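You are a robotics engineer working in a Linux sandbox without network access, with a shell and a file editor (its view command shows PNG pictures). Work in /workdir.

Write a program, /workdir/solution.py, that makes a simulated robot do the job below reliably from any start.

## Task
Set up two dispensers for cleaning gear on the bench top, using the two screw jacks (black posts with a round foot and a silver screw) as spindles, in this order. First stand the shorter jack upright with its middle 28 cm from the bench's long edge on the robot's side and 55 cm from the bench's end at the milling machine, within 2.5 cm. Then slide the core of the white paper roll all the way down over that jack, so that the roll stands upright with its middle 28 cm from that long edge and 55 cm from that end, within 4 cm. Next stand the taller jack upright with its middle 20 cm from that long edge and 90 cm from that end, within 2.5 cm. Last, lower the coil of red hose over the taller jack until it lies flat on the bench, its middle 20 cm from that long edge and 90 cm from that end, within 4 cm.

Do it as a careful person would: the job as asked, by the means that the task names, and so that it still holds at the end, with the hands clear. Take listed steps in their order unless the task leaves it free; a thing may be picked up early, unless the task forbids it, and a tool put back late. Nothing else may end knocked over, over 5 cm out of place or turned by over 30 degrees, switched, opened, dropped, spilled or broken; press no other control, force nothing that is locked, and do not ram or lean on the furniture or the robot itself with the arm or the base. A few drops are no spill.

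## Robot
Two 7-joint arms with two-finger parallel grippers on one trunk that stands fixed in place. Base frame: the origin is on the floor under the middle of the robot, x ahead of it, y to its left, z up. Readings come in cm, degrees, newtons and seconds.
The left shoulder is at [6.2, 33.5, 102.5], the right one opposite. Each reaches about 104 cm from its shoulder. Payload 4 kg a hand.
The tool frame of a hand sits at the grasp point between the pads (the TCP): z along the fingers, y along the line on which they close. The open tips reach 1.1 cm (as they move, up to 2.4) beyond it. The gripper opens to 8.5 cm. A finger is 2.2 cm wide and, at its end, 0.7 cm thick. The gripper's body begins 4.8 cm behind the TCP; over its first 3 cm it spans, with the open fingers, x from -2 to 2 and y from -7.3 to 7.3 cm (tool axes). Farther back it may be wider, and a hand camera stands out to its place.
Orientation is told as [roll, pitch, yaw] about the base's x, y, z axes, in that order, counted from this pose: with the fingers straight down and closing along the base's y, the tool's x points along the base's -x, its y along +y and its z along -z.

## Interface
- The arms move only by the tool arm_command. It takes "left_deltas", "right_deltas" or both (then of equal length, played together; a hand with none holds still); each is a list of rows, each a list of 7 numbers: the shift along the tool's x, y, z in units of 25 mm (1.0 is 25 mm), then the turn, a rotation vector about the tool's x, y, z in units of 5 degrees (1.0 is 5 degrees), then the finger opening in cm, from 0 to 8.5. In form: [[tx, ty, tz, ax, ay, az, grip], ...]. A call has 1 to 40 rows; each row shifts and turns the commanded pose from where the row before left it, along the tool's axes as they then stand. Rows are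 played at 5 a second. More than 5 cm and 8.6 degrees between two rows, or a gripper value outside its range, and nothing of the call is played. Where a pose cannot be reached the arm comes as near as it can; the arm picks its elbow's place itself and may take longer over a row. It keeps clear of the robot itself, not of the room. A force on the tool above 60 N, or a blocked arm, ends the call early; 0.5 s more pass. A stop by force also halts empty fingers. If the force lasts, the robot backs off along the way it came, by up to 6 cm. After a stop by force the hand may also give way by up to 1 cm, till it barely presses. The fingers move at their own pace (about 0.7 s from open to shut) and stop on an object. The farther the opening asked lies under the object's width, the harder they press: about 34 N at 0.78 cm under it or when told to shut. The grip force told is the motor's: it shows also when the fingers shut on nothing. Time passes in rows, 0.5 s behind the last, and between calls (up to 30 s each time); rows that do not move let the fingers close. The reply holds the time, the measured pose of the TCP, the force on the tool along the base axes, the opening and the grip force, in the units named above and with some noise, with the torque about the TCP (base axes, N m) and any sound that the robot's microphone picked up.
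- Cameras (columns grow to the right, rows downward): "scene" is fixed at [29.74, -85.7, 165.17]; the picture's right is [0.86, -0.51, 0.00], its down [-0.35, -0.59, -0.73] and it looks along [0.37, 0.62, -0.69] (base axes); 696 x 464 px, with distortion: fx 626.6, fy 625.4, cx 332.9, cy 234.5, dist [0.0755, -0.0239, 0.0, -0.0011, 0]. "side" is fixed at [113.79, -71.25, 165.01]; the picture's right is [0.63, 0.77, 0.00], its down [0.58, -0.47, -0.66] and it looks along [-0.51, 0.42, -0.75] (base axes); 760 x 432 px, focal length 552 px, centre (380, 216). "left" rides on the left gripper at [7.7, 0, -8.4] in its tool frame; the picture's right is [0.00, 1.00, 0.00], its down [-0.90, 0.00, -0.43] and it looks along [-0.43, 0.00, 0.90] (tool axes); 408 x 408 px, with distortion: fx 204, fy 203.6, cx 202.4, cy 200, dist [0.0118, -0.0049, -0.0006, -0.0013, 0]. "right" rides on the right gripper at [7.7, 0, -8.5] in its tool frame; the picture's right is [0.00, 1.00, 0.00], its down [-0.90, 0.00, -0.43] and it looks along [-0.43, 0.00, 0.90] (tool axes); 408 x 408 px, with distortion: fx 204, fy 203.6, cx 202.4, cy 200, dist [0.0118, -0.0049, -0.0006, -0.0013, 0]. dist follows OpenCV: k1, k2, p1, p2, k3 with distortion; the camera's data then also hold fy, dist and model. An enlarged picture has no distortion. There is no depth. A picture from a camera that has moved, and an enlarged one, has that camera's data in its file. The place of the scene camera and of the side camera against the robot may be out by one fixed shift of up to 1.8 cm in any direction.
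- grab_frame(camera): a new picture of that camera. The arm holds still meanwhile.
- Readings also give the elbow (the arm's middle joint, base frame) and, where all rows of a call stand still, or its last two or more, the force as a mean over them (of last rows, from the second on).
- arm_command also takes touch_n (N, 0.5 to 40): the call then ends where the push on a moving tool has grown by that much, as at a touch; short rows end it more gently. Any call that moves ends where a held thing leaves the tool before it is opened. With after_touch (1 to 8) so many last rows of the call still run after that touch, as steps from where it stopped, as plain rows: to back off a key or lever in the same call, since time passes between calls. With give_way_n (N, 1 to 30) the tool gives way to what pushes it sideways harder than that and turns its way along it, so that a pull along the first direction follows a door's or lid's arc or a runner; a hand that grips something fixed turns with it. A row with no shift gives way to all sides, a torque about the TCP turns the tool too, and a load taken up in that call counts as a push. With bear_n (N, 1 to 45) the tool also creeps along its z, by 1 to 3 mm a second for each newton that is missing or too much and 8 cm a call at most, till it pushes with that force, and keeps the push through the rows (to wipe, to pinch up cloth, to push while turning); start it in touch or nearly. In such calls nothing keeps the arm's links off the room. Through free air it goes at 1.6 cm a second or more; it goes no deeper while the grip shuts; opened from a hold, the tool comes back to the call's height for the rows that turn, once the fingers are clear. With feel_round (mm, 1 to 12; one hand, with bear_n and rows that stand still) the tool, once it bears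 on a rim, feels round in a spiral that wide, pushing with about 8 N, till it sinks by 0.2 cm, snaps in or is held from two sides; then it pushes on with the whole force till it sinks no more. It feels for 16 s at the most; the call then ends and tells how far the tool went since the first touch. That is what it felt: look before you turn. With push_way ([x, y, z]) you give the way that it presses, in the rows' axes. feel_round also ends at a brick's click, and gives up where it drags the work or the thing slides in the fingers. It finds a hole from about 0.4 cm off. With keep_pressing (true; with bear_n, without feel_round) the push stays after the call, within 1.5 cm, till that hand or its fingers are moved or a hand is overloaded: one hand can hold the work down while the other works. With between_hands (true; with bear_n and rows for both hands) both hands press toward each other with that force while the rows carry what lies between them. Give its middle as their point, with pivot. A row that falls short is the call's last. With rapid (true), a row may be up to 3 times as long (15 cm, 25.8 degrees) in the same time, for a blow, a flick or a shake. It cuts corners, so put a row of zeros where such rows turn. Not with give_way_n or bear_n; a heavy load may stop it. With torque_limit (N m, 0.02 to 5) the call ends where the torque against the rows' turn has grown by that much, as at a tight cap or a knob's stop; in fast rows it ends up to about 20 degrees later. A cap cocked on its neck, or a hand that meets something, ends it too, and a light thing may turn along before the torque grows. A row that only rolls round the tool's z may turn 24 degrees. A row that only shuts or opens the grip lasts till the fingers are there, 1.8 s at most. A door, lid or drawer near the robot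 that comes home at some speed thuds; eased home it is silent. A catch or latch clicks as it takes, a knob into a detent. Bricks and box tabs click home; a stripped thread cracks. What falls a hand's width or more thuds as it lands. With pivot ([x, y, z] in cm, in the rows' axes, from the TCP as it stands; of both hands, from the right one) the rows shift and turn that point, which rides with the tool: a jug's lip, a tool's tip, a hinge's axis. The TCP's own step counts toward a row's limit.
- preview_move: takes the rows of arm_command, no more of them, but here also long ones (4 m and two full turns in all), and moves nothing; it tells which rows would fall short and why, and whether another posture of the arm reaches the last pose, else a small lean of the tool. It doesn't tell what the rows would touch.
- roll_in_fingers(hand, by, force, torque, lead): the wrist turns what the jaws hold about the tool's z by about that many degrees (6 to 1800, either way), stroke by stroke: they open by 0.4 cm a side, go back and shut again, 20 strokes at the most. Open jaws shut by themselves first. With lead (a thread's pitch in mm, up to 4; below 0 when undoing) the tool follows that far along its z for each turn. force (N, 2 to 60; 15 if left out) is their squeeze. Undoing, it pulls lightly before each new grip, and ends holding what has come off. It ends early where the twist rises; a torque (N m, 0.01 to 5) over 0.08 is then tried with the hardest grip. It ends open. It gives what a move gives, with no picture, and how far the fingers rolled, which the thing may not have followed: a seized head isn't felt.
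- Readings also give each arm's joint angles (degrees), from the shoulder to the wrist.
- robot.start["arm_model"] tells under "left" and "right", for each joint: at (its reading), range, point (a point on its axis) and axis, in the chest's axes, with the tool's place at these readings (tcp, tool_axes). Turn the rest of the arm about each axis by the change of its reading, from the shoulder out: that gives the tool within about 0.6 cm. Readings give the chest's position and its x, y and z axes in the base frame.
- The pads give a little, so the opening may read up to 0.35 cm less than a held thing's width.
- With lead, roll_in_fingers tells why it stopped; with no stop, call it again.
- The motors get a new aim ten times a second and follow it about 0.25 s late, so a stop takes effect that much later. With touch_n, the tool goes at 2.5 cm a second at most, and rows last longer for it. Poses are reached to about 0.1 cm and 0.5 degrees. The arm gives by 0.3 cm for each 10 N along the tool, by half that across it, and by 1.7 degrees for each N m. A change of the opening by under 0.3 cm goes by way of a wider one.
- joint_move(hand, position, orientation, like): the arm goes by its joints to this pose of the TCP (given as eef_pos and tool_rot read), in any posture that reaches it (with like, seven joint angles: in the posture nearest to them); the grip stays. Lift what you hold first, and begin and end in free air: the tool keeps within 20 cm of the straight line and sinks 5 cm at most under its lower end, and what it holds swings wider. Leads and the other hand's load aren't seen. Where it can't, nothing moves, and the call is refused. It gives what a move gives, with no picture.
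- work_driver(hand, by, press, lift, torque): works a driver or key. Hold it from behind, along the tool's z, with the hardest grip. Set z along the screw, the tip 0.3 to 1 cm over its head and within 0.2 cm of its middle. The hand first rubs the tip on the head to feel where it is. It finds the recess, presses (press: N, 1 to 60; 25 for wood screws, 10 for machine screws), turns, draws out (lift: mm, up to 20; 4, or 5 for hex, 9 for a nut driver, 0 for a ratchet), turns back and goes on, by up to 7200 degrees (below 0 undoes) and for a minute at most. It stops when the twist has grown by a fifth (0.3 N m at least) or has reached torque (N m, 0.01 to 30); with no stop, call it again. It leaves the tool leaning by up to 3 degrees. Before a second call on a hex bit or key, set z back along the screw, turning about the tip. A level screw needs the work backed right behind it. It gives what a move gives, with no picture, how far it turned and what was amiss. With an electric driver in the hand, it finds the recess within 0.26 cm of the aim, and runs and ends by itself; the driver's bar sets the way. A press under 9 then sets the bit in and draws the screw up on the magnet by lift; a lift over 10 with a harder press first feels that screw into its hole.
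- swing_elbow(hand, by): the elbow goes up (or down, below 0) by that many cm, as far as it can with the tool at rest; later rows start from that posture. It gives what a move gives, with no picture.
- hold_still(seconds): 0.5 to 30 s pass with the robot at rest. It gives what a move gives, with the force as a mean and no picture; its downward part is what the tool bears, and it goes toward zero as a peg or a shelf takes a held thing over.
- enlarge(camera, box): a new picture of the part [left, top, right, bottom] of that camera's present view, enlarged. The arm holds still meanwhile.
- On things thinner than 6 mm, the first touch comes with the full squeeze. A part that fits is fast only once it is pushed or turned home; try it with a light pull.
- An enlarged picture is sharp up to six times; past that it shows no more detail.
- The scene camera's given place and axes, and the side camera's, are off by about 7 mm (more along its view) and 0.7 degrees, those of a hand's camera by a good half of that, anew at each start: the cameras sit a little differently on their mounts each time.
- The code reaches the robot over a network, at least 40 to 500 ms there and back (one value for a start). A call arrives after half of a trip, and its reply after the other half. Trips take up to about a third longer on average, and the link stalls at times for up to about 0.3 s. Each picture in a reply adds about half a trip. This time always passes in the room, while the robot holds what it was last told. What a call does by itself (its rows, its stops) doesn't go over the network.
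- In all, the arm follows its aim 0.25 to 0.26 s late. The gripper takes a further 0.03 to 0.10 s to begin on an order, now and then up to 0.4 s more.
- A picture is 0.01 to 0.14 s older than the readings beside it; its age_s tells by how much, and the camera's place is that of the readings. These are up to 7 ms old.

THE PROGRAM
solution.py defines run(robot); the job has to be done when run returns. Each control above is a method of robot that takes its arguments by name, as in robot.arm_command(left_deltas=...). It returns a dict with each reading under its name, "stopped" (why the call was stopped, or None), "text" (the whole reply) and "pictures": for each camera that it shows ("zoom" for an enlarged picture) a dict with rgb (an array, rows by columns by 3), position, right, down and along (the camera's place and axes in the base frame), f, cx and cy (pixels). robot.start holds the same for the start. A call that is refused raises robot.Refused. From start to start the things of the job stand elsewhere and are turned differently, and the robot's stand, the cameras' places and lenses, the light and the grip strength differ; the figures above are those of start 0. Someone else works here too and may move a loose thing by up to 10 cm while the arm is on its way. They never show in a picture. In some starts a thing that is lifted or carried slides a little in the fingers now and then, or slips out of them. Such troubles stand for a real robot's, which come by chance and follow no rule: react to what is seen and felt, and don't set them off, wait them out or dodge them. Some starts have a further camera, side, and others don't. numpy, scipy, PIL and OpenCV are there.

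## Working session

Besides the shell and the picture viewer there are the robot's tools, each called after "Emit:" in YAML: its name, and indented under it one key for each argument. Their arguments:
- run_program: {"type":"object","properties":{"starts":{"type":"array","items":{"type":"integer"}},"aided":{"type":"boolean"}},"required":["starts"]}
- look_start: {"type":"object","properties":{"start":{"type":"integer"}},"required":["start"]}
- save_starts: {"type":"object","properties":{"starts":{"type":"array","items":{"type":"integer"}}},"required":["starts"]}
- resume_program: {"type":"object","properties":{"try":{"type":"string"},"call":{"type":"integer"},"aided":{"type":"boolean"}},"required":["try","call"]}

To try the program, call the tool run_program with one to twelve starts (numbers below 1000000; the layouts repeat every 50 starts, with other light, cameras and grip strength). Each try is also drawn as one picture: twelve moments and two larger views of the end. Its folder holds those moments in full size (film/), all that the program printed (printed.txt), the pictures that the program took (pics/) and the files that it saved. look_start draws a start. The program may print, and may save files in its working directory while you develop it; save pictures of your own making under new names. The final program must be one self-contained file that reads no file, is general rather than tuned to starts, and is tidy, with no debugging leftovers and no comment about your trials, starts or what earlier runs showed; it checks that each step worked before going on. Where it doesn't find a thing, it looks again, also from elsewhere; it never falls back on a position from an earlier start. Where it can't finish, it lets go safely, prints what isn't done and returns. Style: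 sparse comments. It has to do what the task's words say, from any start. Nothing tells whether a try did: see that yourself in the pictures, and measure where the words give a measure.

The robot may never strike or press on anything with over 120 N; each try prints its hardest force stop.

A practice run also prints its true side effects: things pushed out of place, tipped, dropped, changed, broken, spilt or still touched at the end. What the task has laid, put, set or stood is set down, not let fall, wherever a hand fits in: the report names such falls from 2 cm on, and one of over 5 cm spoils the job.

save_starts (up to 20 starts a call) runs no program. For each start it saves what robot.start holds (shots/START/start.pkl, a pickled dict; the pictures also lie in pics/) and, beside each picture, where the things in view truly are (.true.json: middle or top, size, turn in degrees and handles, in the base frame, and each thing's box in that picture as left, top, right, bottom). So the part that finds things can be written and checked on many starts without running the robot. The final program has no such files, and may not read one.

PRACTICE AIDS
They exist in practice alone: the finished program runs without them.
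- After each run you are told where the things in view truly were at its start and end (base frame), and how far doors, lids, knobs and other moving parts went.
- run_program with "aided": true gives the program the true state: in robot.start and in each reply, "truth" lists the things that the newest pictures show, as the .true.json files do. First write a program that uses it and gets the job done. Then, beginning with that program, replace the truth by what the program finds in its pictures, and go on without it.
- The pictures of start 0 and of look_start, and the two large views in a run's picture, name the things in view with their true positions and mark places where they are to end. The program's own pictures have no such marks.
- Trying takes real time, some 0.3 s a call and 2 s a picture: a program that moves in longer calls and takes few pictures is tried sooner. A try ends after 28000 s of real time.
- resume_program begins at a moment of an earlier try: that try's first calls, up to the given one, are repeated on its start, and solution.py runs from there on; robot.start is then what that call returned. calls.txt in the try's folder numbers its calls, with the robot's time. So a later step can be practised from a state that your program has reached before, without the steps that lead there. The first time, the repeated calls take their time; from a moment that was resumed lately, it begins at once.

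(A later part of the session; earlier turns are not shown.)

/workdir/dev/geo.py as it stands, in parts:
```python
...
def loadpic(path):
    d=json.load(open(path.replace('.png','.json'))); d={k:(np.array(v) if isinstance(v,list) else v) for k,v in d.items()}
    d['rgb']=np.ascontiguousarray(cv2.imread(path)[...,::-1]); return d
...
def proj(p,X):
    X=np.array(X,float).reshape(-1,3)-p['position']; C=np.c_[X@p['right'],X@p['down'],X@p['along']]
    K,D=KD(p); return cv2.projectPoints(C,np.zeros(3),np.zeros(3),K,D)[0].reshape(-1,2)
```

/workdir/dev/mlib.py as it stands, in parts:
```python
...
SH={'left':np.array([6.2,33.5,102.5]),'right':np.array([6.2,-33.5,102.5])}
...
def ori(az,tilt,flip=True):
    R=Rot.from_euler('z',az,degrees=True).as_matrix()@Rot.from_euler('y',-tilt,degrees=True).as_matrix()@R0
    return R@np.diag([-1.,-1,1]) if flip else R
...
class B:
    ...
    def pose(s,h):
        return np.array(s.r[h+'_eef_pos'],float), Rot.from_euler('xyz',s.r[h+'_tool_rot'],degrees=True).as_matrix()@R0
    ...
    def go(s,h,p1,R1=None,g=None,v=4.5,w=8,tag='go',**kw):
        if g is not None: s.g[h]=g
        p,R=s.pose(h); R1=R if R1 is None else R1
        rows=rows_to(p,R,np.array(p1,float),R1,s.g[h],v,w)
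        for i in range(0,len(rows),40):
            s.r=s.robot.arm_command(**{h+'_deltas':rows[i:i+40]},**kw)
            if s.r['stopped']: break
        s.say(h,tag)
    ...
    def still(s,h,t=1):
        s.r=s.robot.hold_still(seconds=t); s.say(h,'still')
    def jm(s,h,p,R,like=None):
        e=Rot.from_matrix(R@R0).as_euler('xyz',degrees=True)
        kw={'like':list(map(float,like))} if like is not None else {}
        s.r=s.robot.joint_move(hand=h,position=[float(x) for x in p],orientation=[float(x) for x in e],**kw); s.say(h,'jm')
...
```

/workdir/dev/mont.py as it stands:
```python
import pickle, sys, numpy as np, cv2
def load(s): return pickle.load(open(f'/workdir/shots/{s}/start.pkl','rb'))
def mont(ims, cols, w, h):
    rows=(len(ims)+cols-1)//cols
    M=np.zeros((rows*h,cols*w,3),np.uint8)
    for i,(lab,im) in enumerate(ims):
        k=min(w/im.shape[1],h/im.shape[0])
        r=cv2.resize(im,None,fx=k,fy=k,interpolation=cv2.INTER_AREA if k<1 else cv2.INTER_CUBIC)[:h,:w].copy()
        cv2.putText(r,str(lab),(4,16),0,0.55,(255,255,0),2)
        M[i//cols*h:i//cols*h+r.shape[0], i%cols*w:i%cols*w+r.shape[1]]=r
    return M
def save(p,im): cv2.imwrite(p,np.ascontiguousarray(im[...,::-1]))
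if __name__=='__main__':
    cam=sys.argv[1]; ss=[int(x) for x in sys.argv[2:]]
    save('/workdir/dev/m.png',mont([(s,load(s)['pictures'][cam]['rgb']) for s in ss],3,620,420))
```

Emit:
run_program:
  starts: [32,35,7,9]

```text
start 32: the program ran to its end; ended at 41 s after 17 calls; force stops 0; side effects: none; picture: runs/009_start32/film.png
truly, at the start (base frame, cm): screw jack middle [75.4, -40.8, 75.6], turned 13.0 degrees; steel bench top top [81.5, 0.0, 72.0], turned 180.0 degrees; paper towel roll middle [100.1, -18.6, 83.5], turned -25.0 degrees; screw jack middle [66.1, -15.5, 78.0], turned 154.0 degrees; coiled hose middle [68.7, 33.5, 75.4], turned 89.0 degrees; cycle stop button middle [52.3, -67.9, 112.6], slid to -0.0 (shut 0.0, open 0.4); feed dial middle [63.5, -67.9, 113.2], turned to 30.0 degrees (shut -90.0, open 90.0); jack five head middle [66.1, -15.5, 93.0], turned to -0.0 degrees (shut 0.0, open 3600.0); jack five thread middle [66.1, -15.5, 86.3], slid to -0.0 (shut 0.0, open 2.0); mode dial middle [72.0, -67.8, 112.8], turned to 60.0 degrees (shut -60.0, open 60.0); program twelve key middle [75.3, -67.8, 106.8], slid to -0.0 (shut 0.0, open 0.2); alarm off key middle [72.2, -69.4, 117.5], slid to -0.0 (shut 0.0, open 0.2); program eleven key middle [77.3, -67.8, 106.8], slid to -0.0 (shut 0.0, open 0.2); mm key middle [74.5, -69.4, 117.5], slid to -0.0 (shut 0.0, open 0.2); t six key middle [77.5, -68.1, 111.1], slid to -0.0 (shut 0.0, open 0.2); program ten key middle [79.4, -67.8, 106.8], slid to -0.0 (shut 0.0, open 0.2)
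truly, at the end (base frame, cm): screw jack middle [75.4, -40.8, 75.6], turned 13.0 degrees; steel bench top top [81.5, 0.0, 72.0], turned 180.0 degrees; paper towel roll middle [100.1, -18.6, 83.5], turned -25.0 degrees; screw jack middle [66.1, -15.5, 78.0], turned 154.0 degrees; coiled hose middle [68.7, 33.5, 75.4], turned 89.0 degrees; cycle stop button middle [52.3, -67.9, 112.6], slid to -0.0 (shut 0.0, open 0.4); feed dial middle [63.5, -67.9, 113.2], turned to 30.0 degrees (shut -90.0, open 90.0); degreaser bottle trigger middle [58.1, 53.9, 90.0], turned to -0.0 degrees (shut 0.0, open 20.0); jack three head middle [75.4, -40.8, 84.0], turned to -0.0 degrees (shut 0.0, open 3600.0); mode dial middle [72.0, -67.8, 112.8], turned to 60.0 degrees (shut -60.0, open 60.0); program twelve key middle [75.3, -67.8, 106.8], slid to -0.0 (shut 0.0, open 0.2); jack three thread middle [75.4, -40.8, 79.3], slid to -0.0 (shut 0.0, open 2.0); program eleven key middle [77.3, -67.8, 106.8], slid to -0.0 (shut 0.0, open 0.2); alarm off key middle [72.2, -69.4, 117.5], slid to -0.0 (shut 0.0, open 0.2); t six key middle [77.5, -68.1, 111.1], slid to -0.0 (shut 0.0, open 0.2); program ten key middle [79.4, -67.8, 106.8], slid to -0.0 (shut 0.0, open 0.2)
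truly, parts that move: cycle stop button slides from 0 (shut) to 4 (open) mm: -0 at the start, -0 to -0 on the way, -0 at the end; feed dial turns from -90 (shut) to 90 (open) degrees: 30 at the start, 30 to 30 on the way, 30 at the end; jack five head turns from 0 (shut) to 3600 (open) degrees: -0 at the start, -0 to -0 on the way, -0 at the end; jack five thread slides from 0 (shut) to 20 (open) mm: -0 at the start, -0 to -0 on the way, -0 at the end; mode dial turns from -60 (shut) to 60 (open) degrees: 60 at the start, 60 to 60 on the way, 60 at the end; program twelve key slides from 0 (shut) to 2 (open) mm: -0 at the start, -0 to -0 on the way, -0 at the end; alarm off key slides from 0 (shut) to 2 (open) mm: -0 at the start, -0 to -0 on the way, -0 at the end; program eleven key slides from 0 (shut) to 2 (open) mm: -0 at the start, -0 to -0 on the way, -0 at the end
go       t1.2 left p[44.74, 10.75, 112.11] r[-0.1, -0.1, 0.0] F[0.6, 0.3, -0.3] T[-0.02, 0.02, -0.03] w8.53 f0.0 q[  9  21 -33  70  11  92 140] e[ 21.  31. 142.]  []
go       t2.8 right p[36.33, -69.83, 112.11] r[-0.2, -0.1, 0.0] F[0.0, 0.4, -1.3] T[0.01, 0.01, 0.0] w8.51 f0.1 q[ -40   23   17   65   -7   93 -124] e[ 18. -44. 141.]  []
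go       t5.3 right p[35.91, -41.88, 113.95] r[-0.2, 0.0, 0.0] F[0.3, 0.2, 0.5] T[0.0, 0.01, -0.02] w8.51 f0.0 q[ -12    0    4   90    0   91 -163] e[  5. -34. 145.]  []
jm       t14.3 right p[55.04, -30.01, 115.04] r[-0.2, 15.1, 179.9] F[-0.1, 0.3, 0.3] T[0.04, -0.03, -0.03] w8.51 f0.1 q[ 5 13  1 74  1 78 -4] e[ 16. -33. 143.]  []
jm       t23.0 left p[55.03, 24.97, 114.97] r[-0.2, 15.0, -179.9] F[1.1, -0.7, -0.2] T[0.01, 0.0, 0.03] w8.53 f0.0 q[ 11  14   0  73   3  78 -12] e[ 16.  31. 143.]  []
go       t26.6 left p[61.9, 18.05, 114.02] r[0.2, 50.0, 139.9] F[0.6, -0.8, 0.0] T[0.06, -0.01, 0.01] w8.53 f0.0 q[-26  13 -31  97 -38  36  62] e[ 14.  38. 143.]  []
go       t29.5 left p[54.98, 32.99, 115.08] r[0.2, 15.4, 180.0] F[0.4, 0.1, 0.3] T[0.03, -0.02, 0.0] w8.53 f0.1 q[-5 13 -6 74  2 77 -1] e[ 16.  34. 143.]  []
go       t31.7 right p[61.91, -21.94, 113.9] r[0.4, 49.6, -149.7] F[-0.3, 0.4, -0.8] T[-0.01, -0.01, -0.01] w8.51 f0.0 q[-19   9 -21 101 -38  32  56] e[ 12. -36. 144.]  []
go       t36.3 right p[58.14, -39.96, 102.95] r[-0.5, 44.7, 129.8] F[0.6, -0.7, 0.3] T[-0.01, -0.04, -0.01] w8.51 f0.0 q[ 47  21  44 107  38  38 -85] e[ 17. -22. 141.]  []
go       t40.1 right p[44.01, -49.93, 97.99] r[0.0, 50.1, 139.7] F[-0.2, -0.1, -0.1] T[0.0, -0.02, 0.06] w8.51 f0.2 q[ 65  40 108 145  72 -30 -96] e[ 19.  -9. 135.]  []

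start 35: the program ran to its end; ended at 36 s after 17 calls; force stops 0; side effects: none; picture: runs/009_start35/film.png
truly, at the start (base frame, cm): screw jack middle [81.2, -33.6, 75.6], turned 17.0 degrees; steel bench top top [76.5, 5.0, 72.0], turned -180.0 degrees; paper towel roll middle [58.2, 10.4, 83.5], turned 154.0 degrees; screw jack middle [57.1, -7.3, 78.0], turned -68.0 degrees; coiled hose middle [61.8, 35.7, 75.4], turned 87.0 degrees; cycle stop button middle [47.3, -62.9, 112.6], slid to -0.0 (shut 0.0, open 0.4); cycle start button middle [47.3, -63.8, 117.4], slid to -0.0 (shut 0.0, open 0.4); jack five head middle [57.1, -7.3, 93.0], turned to -0.0 degrees (shut 0.0, open 3600.0); emergency stop button middle [47.5, -62.7, 122.9], slid to 0.0 (shut 0.0, open 0.8); jack five thread middle [57.1, -7.3, 86.3], slid to -0.0 (shut 0.0, open 2.0); feed dial middle [58.5, -62.9, 113.2], turned to 30.0 degrees (shut -90.0, open 90.0); mode dial middle [67.0, -62.8, 112.8], turned to 60.0 degrees (shut -60.0, open 60.0); inch key middle [64.9, -64.3, 117.5], slid to -0.0 (shut 0.0, open 0.2); program eighteen key middle [70.3, -62.7, 102.2], slid to -0.0 (shut 0.0, open 0.2); program fifteen key middle [70.3, -62.7, 104.5], slid to -0.0 (shut 0.0, open 0.2); program twelve key middle [70.3, -62.7, 106.8], slid to -0.0 (shut 0.0, open 0.2)
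truly, at the end (base frame, cm): screw jack middle [81.2, -33.6, 75.6], turned 17.0 degrees; steel bench top top [76.5, 5.0, 72.0], turned -180.0 degrees; paper towel roll middle [58.2, 10.4, 83.5], turned 154.0 degrees; screw jack middle [57.1, -7.3, 78.0], turned -68.0 degrees; coiled hose middle [61.8, 35.7, 75.4], turned 87.0 degrees; cycle stop button middle [47.3, -62.9, 112.6], slid to -0.0 (shut 0.0, open 0.4); cycle start button middle [47.3, -63.8, 117.4], slid to -0.0 (shut 0.0, open 0.4); feed dial middle [58.5, -62.9, 113.2], turned to 30.0 degrees (shut -90.0, open 90.0); emergency stop button middle [47.5, -62.7, 122.9], slid to 0.0 (shut 0.0, open 0.8); program eighteen key middle [70.3, -62.7, 102.2], slid to -0.0 (shut 0.0, open 0.2); program fifteen key middle [70.3, -62.7, 104.5], slid to -0.0 (shut 0.0, open 0.2); mode dial middle [67.0, -62.8, 112.8], turned to 60.0 degrees (shut -60.0, open 60.0); program twelve key middle [70.3, -62.7, 106.8], slid to -0.0 (shut 0.0, open 0.2); program seventeen key middle [72.3, -62.7, 102.2], slid to -0.0 (shut 0.0, open 0.2); program fourteen key middle [72.3, -62.7, 104.5], slid to -0.0 (shut 0.0, open 0.2); inch key middle [64.9, -64.3, 117.5], slid to -0.0 (shut 0.0, open 0.2)
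truly, parts that move: cycle stop button slides from 0 (shut) to 4 (open) mm: -0 at the start, -0 to -0 on the way, -0 at the end; cycle start button slides from 0 (shut) to 4 (open) mm: -0 at the start, -0 to -0 on the way, -0 at the end; jack five head turns from 0 (shut) to 3600 (open) degrees: -0 at the start, -0 to -0 on the way, -0 at the end; emergency stop button slides from 0 (shut) to 8 (open) mm: 0 at the start, 0 to 0 on the way, 0 at the end; jack five thread slides from 0 (shut) to 20 (open) mm: -0 at the start, -0 to -0 on the way, -0 at the end; feed dial turns from -90 (shut) to 90 (open) degrees: 30 at the start, 30 to 30 on the way, 30 at the end; mode dial turns from -60 (shut) to 60 (open) degrees: 60 at the start, 60 to 60 on the way, 60 at the end; inch key slides from 0 (shut) to 2 (open) mm: -0 at the start, -0 to -0 on the way, -0 at the end
go       t1.0 left p[50.95, 18.35, 111.94] r[0.0, -0.1, 0.0] F[-0.5, 0.4, 0.2] T[-0.03, 0.06, -0.01] w8.53 f0.1 q[ -4  27 -40  64  17  94 149] e[ 24.  35. 140.]  []
go       t2.5 right p[30.46, -57.33, 111.98] r[-0.1, -0.1, 0.0] F[-0.1, -0.1, 0.0] T[0.01, 0.04, -0.02] w8.52 f0.1 q[ -42    4    3   89    0   87 -135] e[  8. -36. 145.]  []
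go       t4.1 right p[35.62, -42.3, 113.86] r[-0.1, 0.0, 0.0] F[-0.8, 0.6, -0.1] T[0.01, 0.01, 0.04] w8.52 f0.0 q[ -27    0   -9   90    0   90 -162] e[  5. -33. 144.]  []
jm       t12.8 right p[54.99, -30.0, 114.99] r[-0.3, 15.1, 179.9] F[-0.4, 0.0, -0.4] T[0.02, 0.0, 0.03] w8.52 f0.0 q[ 4 13  1 74  1 78 -4] e[ 15. -33. 143.]  []
jm       t21.7 left p[55.03, 24.98, 115.02] r[-0.1, 15.0, 180.0] F[0.8, 0.1, -0.4] T[0.0, 0.02, 0.02] w8.53 f0.0 q[  8  14  -4  72   4  78 -12] e[ 17.  32. 143.]  []
go       t24.3 left p[61.99, 18.02, 114.01] r[-0.1, 50.0, 140.1] F[-0.1, -0.8, -0.7] T[-0.04, -0.02, 0.02] w8.53 f0.1 q[-26  13 -31  97 -38  36  62] e[ 14.  38. 144.]  []
go       t26.7 left p[55.01, 32.94, 114.88] r[0.0, 15.3, 179.9] F[0.8, -0.2, 0.1] T[0.02, -0.06, 0.0] w8.53 f0.1 q[-3 13 -4 75  1 77 -1] e[ 16.  34. 144.]  []
go       t28.8 right p[61.96, -22.08, 113.93] r[0.4, 49.7, -149.8] F[-0.3, -0.5, -0.3] T[0.01, 0.0, -0.05] w8.52 f0.2 q[-15   9 -16 101 -40  32  57] e[ 12. -35. 144.]  []
go       t32.8 right p[58.12, -40.03, 103.03] r[-0.2, 45.0, 129.9] F[0.2, -0.3, -0.6] T[-0.02, -0.03, -0.01] w8.52 f0.1 q[ 49  22  47 107  37  37 -84] e[ 17. -21. 141.]  []
go       t35.8 right p[44.1, -49.78, 98.08] r[0.1, 50.0, 140.4] F[-0.2, -0.2, -0.8] T[-0.03, -0.02, 0.04] w8.52 f0.0 q[ 66  38 108 145  71 -28 -94] e[ 18. -10. 136.]  []

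start 7: the program ran to its end; ended at 36 s after 16 calls; force stops 0; side effects: none; picture: runs/009_start7/film.png
truly, at the start (base frame, cm): screw jack middle [65.5, -13.7, 75.6], turned 138.0 degrees; steel bench top top [81.5, 0.0, 72.0], turned -180.0 degrees; paper towel roll middle [97.0, -24.7, 83.5], turned 177.0 degrees; screw jack middle [60.6, 4.3, 78.0], turned -61.0 degrees; coiled hose middle [67.6, 29.5, 75.4], turned 177.0 degrees; jack five head middle [60.6, 4.3, 93.0], turned to -0.0 degrees (shut 0.0, open 3600.0); jack three head middle [65.5, -13.7, 84.0], turned to -0.0 degrees (shut 0.0, open 3600.0); jack three thread middle [65.5, -13.7, 79.3], slid to -0.0 (shut 0.0, open 2.0); jack five thread middle [60.6, 4.3, 86.3], slid to -0.0 (shut 0.0, open 2.0); degreaser bottle trigger middle [58.1, 54.0, 90.0], turned to -0.0 degrees (shut 0.0, open 20.0)
truly, at the end (base frame, cm): screw jack middle [65.5, -13.7, 75.6], turned 138.0 degrees; steel bench top top [81.5, 0.0, 72.0], turned -180.0 degrees; paper towel roll middle [97.0, -24.7, 83.5], turned 177.0 degrees; screw jack middle [60.6, 4.3, 78.0], turned -61.0 degrees; coiled hose middle [67.6, 29.5, 75.4], turned 177.0 degrees; degreaser bottle trigger middle [58.1, 54.0, 90.0], turned to -0.0 degrees (shut 0.0, open 20.0); jack five head middle [60.6, 4.3, 93.0], turned to -0.0 degrees (shut 0.0, open 3600.0); jack five thread middle [60.6, 4.3, 86.3], slid to -0.0 (shut 0.0, open 2.0); degreaser bottle middle [61.0, 55.0, 83.2], turned 20.0 degrees; jack three head middle [65.5, -13.7, 84.0], turned to -0.0 degrees (shut 0.0, open 3600.0)
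truly, parts that move: jack five head turns from 0 (shut) to 3600 (open) degrees: -0 at the start, -0 to -0 on the way, -0 at the end; jack three head turns from 0 (shut) to 3600 (open) degrees: -0 at the start, -0 to -0 on the way, -0 at the end; jack three thread slides from 0 (shut) to 20 (open) mm: -0 at the start, -0 to -0 on the way, -0 at the end; jack five thread slides from 0 (shut) to 20 (open) mm: -0 at the start, -0 to -0 on the way, -0 at the end; degreaser bottle trigger turns from 0 (shut) to 20 (open) degrees: -0 at the start, -0 to -0 on the way, -0 at the end
go       t1.0 left p[42.4, 17.54, 111.93] r[-0.1, 0.0, 0.0] F[0.3, -0.9, -0.9] T[0.03, -0.02, 0.01] w8.5 f0.1 q[-16  18 -54  79  14  90 143] e[ 18.  37. 143.]  []
go       t2.4 right p[47.82, -25.59, 112.03] r[0.1, -0.1, 0.0] F[-0.1, 0.1, -0.8] T[0.01, 0.04, -0.02] w8.54 f0.0 q[-25  23 -56  74  19  92 153] e[ 20. -41. 141.]  []
jm       t11.1 right p[55.02, -30.02, 115.03] r[0.0, 15.2, -179.9] F[-0.2, -0.7, 0.2] T[-0.01, 0.04, -0.01] w8.54 f0.0 q[ 5 13  1 74  1 78 -4] e[ 16. -33. 143.]  []
jm       t19.8 left p[54.97, 25.03, 115.04] r[-0.1, 14.9, 179.8] F[0.2, -0.3, -0.2] T[-0.02, 0.01, -0.01] w8.5 f0.0 q[  9  14  -2  73   4  78 -11] e[ 17.  32. 143.]  []
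go       t22.7 left p[62.0, 18.04, 113.95] r[-0.1, 49.9, 140.0] F[-0.1, -0.2, 0.5] T[0.0, -0.01, 0.02] w8.5 f0.1 q[-26  13 -32  97 -37  36  61] e[ 14.  38. 144.]  []
go       t25.6 left p[55.08, 32.99, 115.05] r[0.1, 15.2, -179.9] F[0.3, 0.1, -0.1] T[0.01, -0.02, 0.0] w8.5 f0.1 q[-3 13 -4 74  1 78 -1] e[ 15.  34. 143.]  []
go       t27.7 right p[61.95, -22.02, 114.0] r[0.0, 49.6, -150.0] F[-0.4, 0.0, 0.0] T[-0.01, 0.02, -0.04] w8.54 f0.1 q[-19   9 -20 100 -39  32  56] e[ 12. -36. 144.]  []
go       t31.9 right p[57.94, -40.03, 102.68] r[-0.7, 44.7, 129.4] F[0.4, -1.3, -0.1] T[-0.03, -0.02, 0.0] w8.54 f0.1 q[ 46  21  43 107  39  37 -86] e[ 17. -22. 141.]  []
go       t35.4 right p[44.12, -50.04, 98.31] r[0.2, 50.4, 140.1] F[-0.5, -0.1, 0.1] T[0.01, -0.03, 0.0] w8.54 f0.0 q[ 67  34 105 145  65 -23 -89] e[ 17. -11. 137.]  []

start 9: the program ran to its end; ended at 35 s after 16 calls; force stops 0; side effects: none; picture: runs/009_start9/film.png
truly, at the start (base frame, cm): screw jack middle [60.5, -30.3, 75.6], turned -157.0 degrees; steel bench top top [76.5, -5.0, 72.0], turned 180.0 degrees; paper towel roll middle [73.4, 4.4, 83.5], turned 64.0 degrees; screw jack middle [57.9, 5.4, 78.0], turned -33.0 degrees; coiled hose middle [69.2, 26.3, 75.4], turned 180.0 degrees; jack five head middle [57.9, 5.4, 93.0], turned to -0.0 degrees (shut 0.0, open 3600.0); jack five thread middle [57.9, 5.4, 86.3], slid to -0.0 (shut 0.0, open 2.0); jack three head middle [60.5, -30.3, 84.0], turned to -0.0 degrees (shut 0.0, open 3600.0); jack three thread middle [60.5, -30.3, 79.3], slid to -0.0 (shut 0.0, open 2.0); degreaser bottle trigger middle [53.1, 48.9, 90.0], turned to -0.0 degrees (shut 0.0, open 20.0); degreaser bottle middle [56.0, 50.0, 83.2], turned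 20.0 degrees; vice two front jaw middle [89.0, 29.9, 80.5], slid to 0.61 (shut 0.0, open 1.2)
truly, at the end (base frame, cm): screw jack middle [60.5, -30.3, 75.6], turned -157.0 degrees; steel bench top top [76.5, -5.0, 72.0], turned 180.0 degrees; paper towel roll middle [73.4, 4.4, 83.5], turned 64.0 degrees; screw jack middle [57.9, 5.4, 78.0], turned -33.0 degrees; coiled hose middle [69.2, 26.3, 75.4], turned 180.0 degrees; jack three head middle [60.5, -30.3, 84.0], turned to -0.0 degrees (shut 0.0, open 3600.0); degreaser bottle trigger middle [53.1, 48.9, 90.0], turned to -0.0 degrees (shut 0.0, open 20.0); jack three thread middle [60.5, -30.3, 79.3], slid to -0.0 (shut 0.0, open 2.0); jack five head middle [57.9, 5.4, 93.0], turned to -0.0 degrees (shut 0.0, open 3600.0); program seventeen key middle [72.3, -72.7, 102.2], slid to -0.0 (shut 0.0, open 0.2); program sixteen key middle [74.4, -72.7, 102.2], slid to -0.0 (shut 0.0, open 0.2); program thirteen key middle [74.4, -72.7, 104.5], slid to -0.0 (shut 0.0, open 0.2); degreaser bottle middle [56.0, 50.0, 83.2], turned 20.0 degrees; jack five thread middle [57.9, 5.4, 86.3], slid to -0.0 (shut 0.0, open 2.0); program nine key middle [78.2, -72.7, 102.2], slid to -0.0 (shut 0.0, open 0.2); program six key middle [78.2, -72.7, 104.5], slid to -0.0 (shut 0.0, open 0.2)
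truly, parts that move: jack five head turns from 0 (shut) to 3600 (open) degrees: -0 at the start, -0 to -0 on the way, -0 at the end; jack five thread slides from 0 (shut) to 20 (open) mm: -0 at the start, -0 to -0 on the way, -0 at the end; jack three head turns from 0 (shut) to 3600 (open) degrees: -0 at the start, -0 to -0 on the way, -0 at the end; jack three thread slides from 0 (shut) to 20 (open) mm: -0 at the start, -0 to -0 on the way, -0 at the end; degreaser bottle trigger turns from 0 (shut) to 20 (open) degrees: -0 at the start, -0 to -0 on the way, -0 at the end; vice two front jaw slides from 0 (shut) to 12 (open) mm: 6.1 at the start, 6.1 to 6.1 on the way, 6.1 at the end; program seventeen key slides from 0 (shut) to 2 (open) mm: -0 at the start, -0 to -0 on the way, -0 at the end; program sixteen key slides from 0 (shut) to 2 (open) mm: -0 at the start, -0 to -0 on the way, -0 at the end
go       t1.3 left p[51.59, 16.6, 112.3] r[-0.1, -0.2, -0.1] F[0.7, 0.6, 0.1] T[0.03, 0.06, 0.02] w8.54 f0.0 q[ -4  30 -46  61  21  97 145] e[ 26.  35. 140.]  []
go       t2.6 right p[49.51, -22.32, 111.54] r[0.1, -0.2, -0.1] F[0.7, 0.0, -1.2] T[0.02, 0.01, 0.02] w8.51 f0.1 q[-18  26 -54  70  21  93 148] e[ 23. -40. 141.]  []
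jm       t11.2 right p[54.95, -30.01, 115.0] r[-0.1, 15.0, -179.8] F[0.6, 0.7, 0.3] T[0.0, 0.04, 0.05] w8.51 f0.0 q[ 4 13  1 74  1 78 -4] e[ 15. -33. 144.]  []
jm       t19.9 left p[54.98, 25.01, 115.01] r[-0.4, 14.8, 179.8] F[-0.3, 0.0, -1.0] T[-0.02, 0.03, 0.02] w8.54 f0.1 q[  9  15  -3  72   4  79 -12] e[ 17.  32. 143.]  []
go       t22.7 left p[62.08, 17.82, 113.89] r[-0.1, 50.3, 139.9] F[0.4, -0.2, -0.2] T[0.0, 0.02, 0.01] w8.54 f0.0 q[-26  14 -32  97 -38  35  62] e[ 14.  38. 143.]  []
go       t25.2 left p[54.84, 33.24, 115.25] r[0.2, 15.1, -179.7] F[-0.2, 0.4, -0.1] T[-0.02, -0.04, 0.01] w8.54 f0.1 q[-5 13 -6 74  2 78 -1] e[ 15.  34. 143.]  []
go       t27.2 right p[62.09, -21.84, 114.05] r[0.4, 49.8, -149.9] F[0.1, -0.1, 0.2] T[-0.02, 0.0, 0.0] w8.51 f0.1 q[-19   9 -21 100 -38  32  55] e[ 12. -35. 144.]  []
go       t31.3 right p[57.93, -40.19, 102.99] r[-0.7, 44.9, 129.5] F[0.3, -0.2, 0.2] T[0.05, -0.03, 0.02] w8.51 f0.0 q[ 46  21  43 107  39  37 -86] e[ 17. -22. 142.]  []
go       t34.5 right p[44.02, -49.94, 98.12] r[-0.1, 49.9, 139.9] F[0.2, -0.6, -0.3] T[0.02, -0.01, 0.02] w8.51 f0.0 q[  55    5   66  145  121   22 -146] e[  9. -30. 145.]  []
```

```bash
cd /workdir; python3 - <<'E'
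import sys,glob; sys.path.insert(0,'dev')
from mont import *; from geo import *
ims=[]
for r,(ex,ey) in zip(sorted(glob.glob('runs/*'))[-4:],[(55,-82.8),(50,-77.8),(55,-82.8),(50,-87.8)]):
    fs=[f for f in sorted(glob.glob(r+'/pics/*.png')) if '/000' not in f]
    for f in [fs[3]]+fs[-3:]:
        p=loadpic(f); im=p['rgb'].copy()
        for u in proj(p,[[ex+t,ey,72] for t in range(0,70,10)]): cv2.circle(im,(int(u[0]),int(u[1])),2,(0,255,0),-1)
        ims.append((r[-7:]+f.split('/')[-1][:-4],im))
save('dev/m.png',mont(ims,4,408,408))
E
```

```text
(no output)
```

View /workdir/dev/m.png

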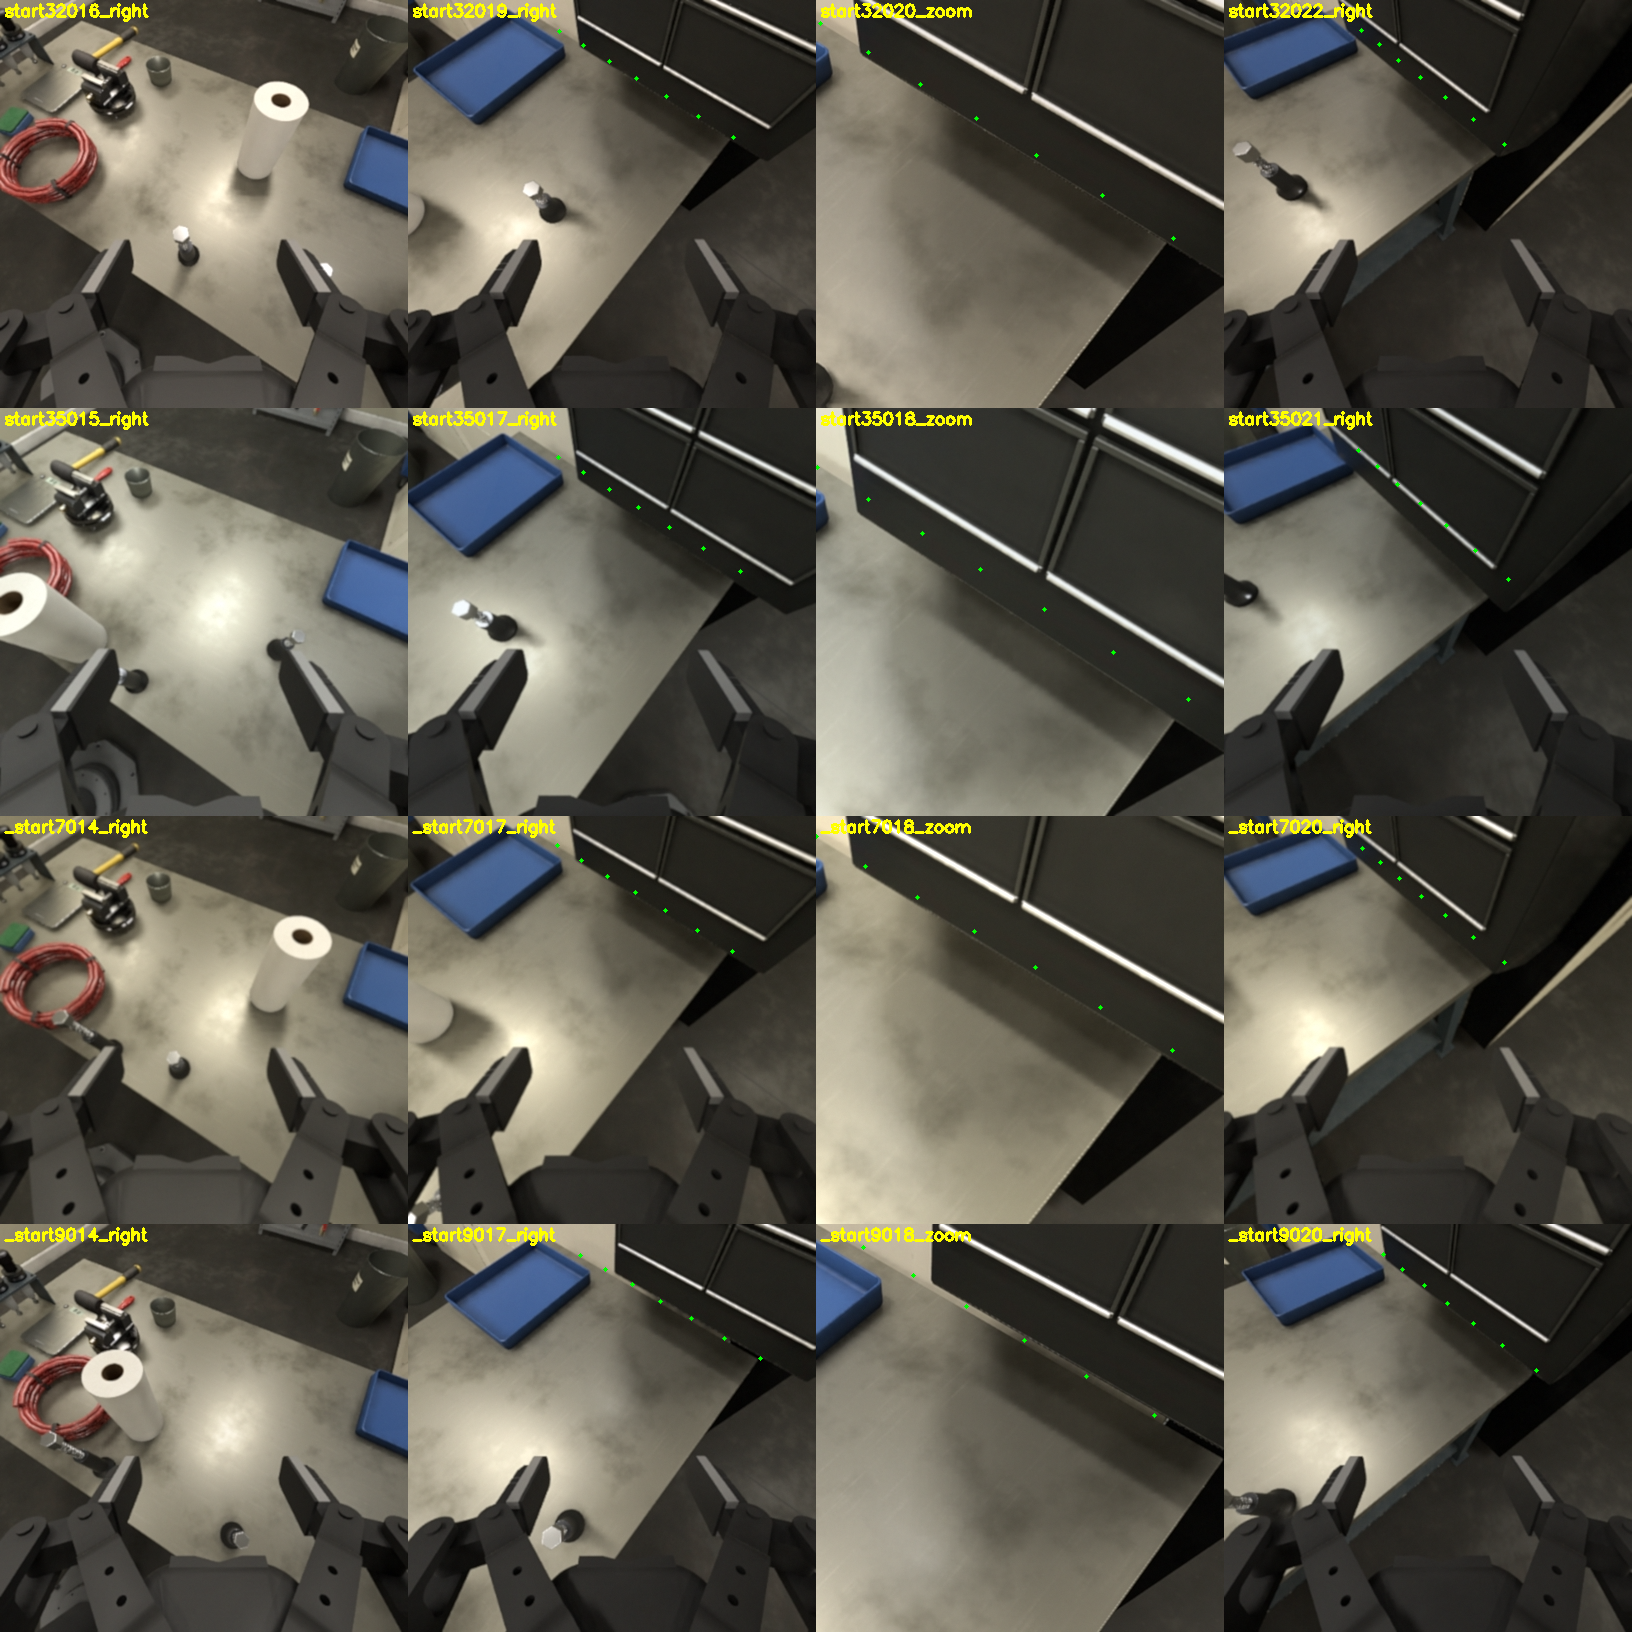

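```bash
cd /workdir; cat > dev/t4.py <<'E'
_log=open('log.txt','w')
def print(*a): _log.write(' '.join(map(str,a))+'\n'); _log.flush()
def run(robot):
    b=B(robot)
    for h in SH:
        p,R=b.pose(h); b.go(h,[p[0],p[1],112])
    p,R=b.pose('right')
    if p[1]<-45: b.go('right',[36,-42,114])
    b.jm('right',[57,-28,115],ori(0,18),[0,20,0,75,0,70,0])
    b.jm('left',[57,22,115],ori(0,18),[0,20,0,75,0,70,0])
    b.still('left',.5)
    robot.grab_frame(camera='right');robot.grab_frame(camera='left')
    b.go('left',[66,14,110],ori(-42,50)); b.still('left',.5); robot.grab_frame(camera='left')
    b.go('left',[55,38,115],ori(0,15))
    b.go('right',[64,-20,112],ori(32,48)); b.still('left',.5); robot.grab_frame(camera='right')
    b.go('right',[68,-27,112],ori(-15,50)); b.still('left',.5); robot.grab_frame(camera='right')
    b.go('right',[66,-26,101],ori(-48,58)); b.still('left',.5); robot.grab_frame(camera='right')
    robot.enlarge(camera='right',box=[110,30,400,230])
E
cat dev/mlib.py dev/t4.py > solution.py
```

```text
(no output)
```

Emit:
run_program:
  starts: [34,46,7,24]

```text
start 34: the program ran to its end; ended at 35 s after 21 calls; force stops 0; side effects: none; picture: runs/010_start34/film.png
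truly, at the start (base frame, cm): screw jack middle [73.7, -48.1, 75.6], turned 169.0 degrees; steel bench top top [76.5, -5.0, 72.0], turned -180.0 degrees; paper towel roll middle [60.1, -28.4, 83.5], turned -71.0 degrees; screw jack middle [53.3, -13.9, 78.0], turned -94.0 degrees; coiled hose middle [61.9, 30.8, 75.4], turned -90.0 degrees; jack five head middle [53.3, -13.9, 93.0], turned to -0.0 degrees (shut 0.0, open 3600.0); jack five thread middle [53.3, -13.9, 86.3], slid to -0.0 (shut 0.0, open 2.0); jack three head middle [73.7, -48.1, 84.0], turned to -0.0 degrees (shut 0.0, open 3600.0); degreaser bottle trigger middle [53.1, 49.0, 90.0], turned to -0.0 degrees (shut 0.0, open 20.0); jack three thread middle [73.7, -48.1, 79.3], slid to -0.0 (shut 0.0, open 2.0); degreaser bottle middle [56.0, 50.0, 83.2], turned 20.0 degrees; vice two front jaw middle [89.0, 30.0, 80.5], slid to 0.61 (shut 0.0, open 1.2)
truly, at the end (base frame, cm): screw jack middle [73.7, -48.1, 75.6], turned 169.0 degrees; steel bench top top [76.5, -5.0, 72.0], turned -180.0 degrees; paper towel roll middle [60.1, -28.4, 83.5], turned -71.0 degrees; screw jack middle [53.3, -13.9, 78.0], turned -94.0 degrees; coiled hose middle [61.9, 30.8, 75.4], turned -90.0 degrees; jack five head middle [53.3, -13.9, 93.0], turned to -0.0 degrees (shut 0.0, open 3600.0); jack five thread middle [53.3, -13.9, 86.3], slid to -0.0 (shut 0.0, open 2.0); degreaser bottle trigger middle [53.1, 49.0, 90.0], turned to -0.0 degrees (shut 0.0, open 20.0); jack three head middle [73.7, -48.1, 84.0], turned to -0.0 degrees (shut 0.0, open 3600.0); jack three thread middle [73.7, -48.1, 79.3], slid to -0.0 (shut 0.0, open 2.0); degreaser bottle middle [56.0, 50.0, 83.2], turned 20.0 degrees; tool holder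 middle [63.8, 69.0, 84.4], turned 110.0 degrees
truly, parts that move: jack five head turns from 0 (shut) to 3600 (open) degrees: -0 at the start, -0 to -0 on the way, -0 at the end; jack five thread slides from 0 (shut) to 20 (open) mm: -0 at the start, -0 to -0 on the way, -0 at the end; jack three head turns from 0 (shut) to 3600 (open) degrees: -0 at the start, -0 to -0 on the way, -0 at the end; degreaser bottle trigger turns from 0 (shut) to 20 (open) degrees: -0 at the start, -0 to -0 on the way, -0 at the end; jack three thread slides from 0 (shut) to 20 (open) mm: -0 at the start, -0 to -0 on the way, -0 at the end; vice two front jaw slides from 0 (shut) to 12 (open) mm: 6.1 at the start, 6.1 to 6.1 on the way, 6.1 at the end; vice two screw turns from 0 (shut) to 1800 (open) degrees: 885 at the start, 885 to 885 on the way, 885 at the end

start 46: the program ran to its end; ended at 36 s after 21 calls; force stops 0; side effects: none; picture: runs/010_start46/film.png
truly, at the start (base frame, cm): screw jack middle [60.9, -13.4, 75.6], turned 156.0 degrees; steel bench top top [76.5, 5.0, 72.0], turned 180.0 degrees; paper towel roll middle [70.2, 6.0, 83.5], turned -8.0 degrees; screw jack middle [53.1, 7.3, 78.0], turned 174.0 degrees; coiled hose middle [68.9, 32.8, 75.4], turned 178.0 degrees; jack five head middle [53.1, 7.3, 93.0], turned to -0.0 degrees (shut 0.0, open 3600.0); jack five thread middle [53.1, 7.3, 86.3], slid to -0.0 (shut 0.0, open 2.0); degreaser bottle trigger middle [53.1, 58.9, 90.0], turned to -0.0 degrees (shut 0.0, open 20.0); jack three head middle [60.9, -13.4, 84.0], turned to -0.0 degrees (shut 0.0, open 3600.0); degreaser bottle middle [56.0, 60.0, 83.2], turned 20.0 degrees; jack three thread middle [60.9,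 -13.4, 79.3], slid to -0.0 (shut 0.0, open 2.0); vice two front jaw middle [89.0, 39.9, 80.5], slid to 0.61 (shut 0.0, open 1.2); sponge middle [69.0, 61.0, 73.6]; vice two screw middle [92.7, 39.9, 79.9], turned to 885.0 degrees (shut 0.0, open 1800.0); mode dial middle [67.0, -62.8, 112.8], turned to 60.0 degrees (shut -60.0, open 60.0); pallet vice middle [93.3, 39.9, 75.1], turned -90.0 degrees
truly, at the end (base frame, cm): screw jack middle [60.9, -13.4, 75.6], turned 156.0 degrees; steel bench top top [76.5, 5.0, 72.0], turned 180.0 degrees; paper towel roll middle [70.2, 6.0, 83.5], turned -8.0 degrees; screw jack middle [53.1, 7.3, 78.0], turned 174.0 degrees; coiled hose middle [68.9, 32.8, 75.4], turned 178.0 degrees; jack three head middle [60.9, -13.4, 84.0], turned to -0.0 degrees (shut 0.0, open 3600.0); jack three thread middle [60.9, -13.4, 79.3], slid to -0.0 (shut 0.0, open 2.0); degreaser bottle trigger middle [53.1, 58.9, 90.0], turned to -0.0 degrees (shut 0.0, open 20.0); jack five head middle [53.1, 7.3, 93.0], turned to -0.0 degrees (shut 0.0, open 3600.0); program eighteen key middle [70.3, -62.7, 102.2], slid to -0.0 (shut 0.0, open 0.2); program fifteen key middle [70.3, -62.7, 104.5], slid to -0.0 (shut 0.0, open 0.2); program seventeen key middle [72.3, -62.7, 102.2], slid to -0.0 (shut 0.0, open 0.2); program fourteen key middle [72.3, -62.7, 104.5], slid to -0.0 (shut 0.0, open 0.2); program twelve key middle [70.3, -62.8, 106.8], slid to -0.0 (shut 0.0, open 0.2); program sixteen key middle [74.4, -62.7, 102.2], slid to -0.0 (shut 0.0, open 0.2); program eleven key middle [72.3, -62.8, 106.8], slid to -0.0 (shut 0.0, open 0.2)
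truly, parts that move: jack five head turns from 0 (shut) to 3600 (open) degrees: -0 at the start, -0 to -0 on the way, -0 at the end; jack five thread slides from 0 (shut) to 20 (open) mm: -0 at the start, -0 to -0 on the way, -0 at the end; degreaser bottle trigger turns from 0 (shut) to 20 (open) degrees: -0 at the start, -0 to -0 on the way, -0 at the end; jack three head turns from 0 (shut) to 3600 (open) degrees: -0 at the start, -0 to -0 on the way, -0 at the end; jack three thread slides from 0 (shut) to 20 (open) mm: -0 at the start, -0 to -0 on the way, -0 at the end; vice two front jaw slides from 0 (shut) to 12 (open) mm: 6.1 at the start, 6.1 to 6.1 on the way, 6.1 at the end; vice two screw turns from 0 (shut) to 1800 (open) degrees: 885 at the start, 885 to 885 on the way, 885 at the end; mode dial turns from -60 (shut) to 60 (open) degrees: 60 at the start, 60 to 60 on the way, 60 at the end

start 7: the program ran to its end; ended at 39 s after 21 calls; force stops 0; side effects: none; picture: runs/010_start7/film.png
truly, at the start (base frame, cm): screw jack middle [65.5, -13.7, 75.6], turned 138.0 degrees; steel bench top top [81.5, 0.0, 72.0], turned -180.0 degrees; paper towel roll middle [97.0, -24.7, 83.5], turned 177.0 degrees; screw jack middle [60.6, 4.3, 78.0], turned -61.0 degrees; coiled hose middle [67.6, 29.5, 75.4], turned 177.0 degrees; jack five head middle [60.6, 4.3, 93.0], turned to -0.0 degrees (shut 0.0, open 3600.0); jack three head middle [65.5, -13.7, 84.0], turned to -0.0 degrees (shut 0.0, open 3600.0); jack three thread middle [65.5, -13.7, 79.3], slid to -0.0 (shut 0.0, open 2.0); jack five thread middle [60.6, 4.3, 86.3], slid to -0.0 (shut 0.0, open 2.0); degreaser bottle trigger middle [58.1, 54.0, 90.0], turned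 to -0.0 degrees (shut 0.0, open 20.0)
truly, at the end (base frame, cm): screw jack middle [65.5, -13.7, 75.6], turned 138.0 degrees; steel bench top top [81.5, 0.0, 72.0], turned -180.0 degrees; paper towel roll middle [97.0, -24.7, 83.5], turned 177.0 degrees; screw jack middle [60.6, 4.3, 78.0], turned -61.0 degrees; coiled hose middle [67.6, 29.5, 75.4], turned 177.0 degrees; jack three head middle [65.5, -13.7, 84.0], turned to -0.0 degrees (shut 0.0, open 3600.0); jack three thread middle [65.5, -13.7, 79.3], slid to -0.0 (shut 0.0, open 2.0); degreaser bottle trigger middle [58.1, 54.0, 90.0], turned to -0.0 degrees (shut 0.0, open 20.0); jack five head middle [60.6, 4.3, 93.0], turned to -0.0 degrees (shut 0.0, open 3600.0); jack five thread middle [60.6, 4.3, 86.3], slid to -0.0 (shut 0.0, open 2.0); degreaser bottle middle [61.0, 55.0, 83.2], turned 20.0 degrees; program eighteen key middle [75.3, -67.7, 102.2], slid to -0.0 (shut 0.0, open 0.2); program seventeen key middle [77.3, -67.7, 102.2], slid to -0.0 (shut 0.0, open 0.2); program sixteen key middle [79.4, -67.7, 102.2], slid to -0.0 (shut 0.0, open 0.2)
truly, parts that move: jack five head turns from 0 (shut) to 3600 (open) degrees: -0 at the start, -0 to -0 on the way, -0 at the end; jack three head turns from 0 (shut) to 3600 (open) degrees: -0 at the start, -0 to -0 on the way, -0 at the end; jack three thread slides from 0 (shut) to 20 (open) mm: -0 at the start, -0 to -0 on the way, -0 at the end; jack five thread slides from 0 (shut) to 20 (open) mm: -0 at the start, -0 to -0 on the way, -0 at the end; degreaser bottle trigger turns from 0 (shut) to 20 (open) degrees: -0 at the start, -0 to -0 on the way, -0 at the end; program eighteen key slides from 0 (shut) to 2 (open) mm: -0 at the start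, -0 to -0 on the way, -0 at the end; program seventeen key slides from 0 (shut) to 2 (open) mm: -0 at the start, -0 to -0 on the way, -0 at the end; program sixteen key slides from 0 (shut) to 2 (open) mm: -0 at the start, -0 to -0 on the way, -0 at the end

start 24: the program ran to its end; ended at 41 s after 22 calls; force stops 0; side effects: none; picture: runs/010_start24/film.png
truly, at the start (base frame, cm): screw jack middle [78.2, -41.1, 75.6], turned -25.0 degrees; steel bench top top [81.5, 0.0, 72.0], turned 180.0 degrees; paper towel roll middle [71.1, -2.8, 83.5], turned 56.0 degrees; screw jack middle [59.0, -21.7, 78.0], turned 58.0 degrees; coiled hose middle [73.0, 32.0, 75.4], turned 180.0 degrees; cycle stop button middle [52.3, -67.9, 112.6], slid to -0.0 (shut 0.0, open 0.4); cycle start button middle [52.3, -68.8, 117.4], slid to -0.0 (shut 0.0, open 0.4); emergency stop button middle [52.5, -67.7, 122.9], slid to 0.0 (shut 0.0, open 0.8); feed dial middle [63.5, -67.9, 113.2], turned to 30.0 degrees (shut -90.0, open 90.0); end key middle [60.7, -69.4, 117.9], slid to -0.0 (shut 0.0, open 0.2); count zero key middle [58.3, -70.0, 120.8], slid to -0.0 (shut 0.0, open 0.2); rel key middle [63.0, -69.4, 117.7], slid to -0.0 (shut 0.0, open 0.2); hold key middle [60.6, -70.0, 120.8], slid to -0.0 (shut 0.0, open 0.2); c lock key middle [58.0, -70.6, 123.7], slid to -0.0 (shut 0.0, open 0.2); abs key middle [65.3, -69.4, 117.7], slid to -0.0 (shut 0.0, open 0.2); a lock key middle [60.3, -70.6, 123.7], slid to -0.0 (shut 0.0, open 0.2)
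truly, at the end (base frame, cm): screw jack middle [78.2, -41.1, 75.6], turned -25.0 degrees; steel bench top top [81.5, 0.0, 72.0], turned 180.0 degrees; paper towel roll middle [71.1, -2.8, 83.5], turned 56.0 degrees; screw jack middle [59.0, -21.7, 78.0], turned 58.0 degrees; coiled hose middle [73.0, 32.0, 75.4], turned 180.0 degrees; jack five head middle [59.0, -21.7, 93.0], turned to -0.0 degrees (shut 0.0, open 3600.0); jack five thread middle [59.0, -21.7, 86.3], slid to -0.0 (shut 0.0, open 2.0); jack three head middle [78.2, -41.1, 84.0], turned to -0.0 degrees (shut 0.0, open 3600.0); jack three thread middle [78.2, -41.1, 79.3], slid to -0.0 (shut 0.0, open 2.0); degreaser bottle trigger middle [58.1, 53.9, 90.0], turned to -0.0 degrees (shut 0.0, open 20.0); degreaser bottle middle [61.0, 55.0, 83.2], turned 20.0 degrees; program eighteen key middle [75.3, -67.7, 102.2], slid to -0.0 (shut 0.0, open 0.2); program fifteen key middle [75.3, -67.7, 104.5], slid to -0.0 (shut 0.0, open 0.2); program twelve key middle [75.3, -67.8, 106.8], slid to -0.0 (shut 0.0, open 0.2); program seventeen key middle [77.3, -67.7, 102.2], slid to -0.0 (shut 0.0, open 0.2); program fourteen key middle [77.3, -67.7, 104.5], slid to -0.0 (shut 0.0, open 0.2)
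truly, parts that move: cycle stop button slides from 0 (shut) to 4 (open) mm: -0 at the start, -0 to -0 on the way, -0 at the end; cycle start button slides from 0 (shut) to 4 (open) mm: -0 at the start, -0 to -0 on the way, -0 at the end; emergency stop button slides from 0 (shut) to 8 (open) mm: 0 at the start, 0 to 0 on the way, 0 at the end; feed dial turns from -90 (shut) to 90 (open) degrees: 30 at the start, 30 to 30 on the way, 30 at the end; end key slides from 0 (shut) to 2 (open) mm: -0 at the start, -0 to -0 on the way, -0 at the end; count zero key slides from 0 (shut) to 2 (open) mm: -0 at the start, -0 to -0 on the way, -0 at the end; rel key slides from 0 (shut) to 2 (open) mm: -0 at the start, -0 to -0 on the way, -0 at the end; hold key slides from 0 (shut) to 2 (open) mm: -0 at the start, -0 to -0 on the way, -0 at the end
```

```bash
cd /workdir; cat > dev/truth.py <<'E'
import glob,json,numpy as np
def truth(s):
    s%=50; th={}
    for f in glob.glob(f'/workdir/shots/{s}/pics/*.true.json'):
        for t in json.load(open(f))['things']:
            n=t['name']
            if n=='screw jack': n='tall' if t['size'][2]>10 else 'short'
            n={'paper towel roll':'roll','coiled hose':'hose','steel bench top':'bench'}.get(n,n)
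            if n in('tall','short','roll','hose'): th[n]=np.array(t['centre'][:2])
            if n=='bench': th[n]=np.array(t['top'][:2])-[26.5,82.8]
    if s==36: th['bench']=np.array([50,-77.8])
    return th
E
python3 - <<'E'
import sys,glob; sys.path.insert(0,'dev')
from mont import *; from geo import *; from truth import *
ims=[]
for r in sorted(glob.glob('runs/010*')):
    ex,ey=truth(int(r.split('start')[1]))['bench']
    fs=[f for f in sorted(glob.glob(r+'/pics/*.png')) if '/000' not in f]
    for f in [fs[2]]+fs[-3:]:
        p=loadpic(f); im=p['rgb'].copy()
        for u in proj(p,[[ex+t,ey,72] for t in range(0,80,35)]): cv2.circle(im,(int(u[0]),int(u[1])),1,(0,255,0),-1)
        ims.append((r[-7:]+f.split('/')[-1][:-4],im))
save('dev/m.png',mont(ims,4,408,408)[[i for i in range(1632) if i%408<290]])
E
```

```text
(no output)
```

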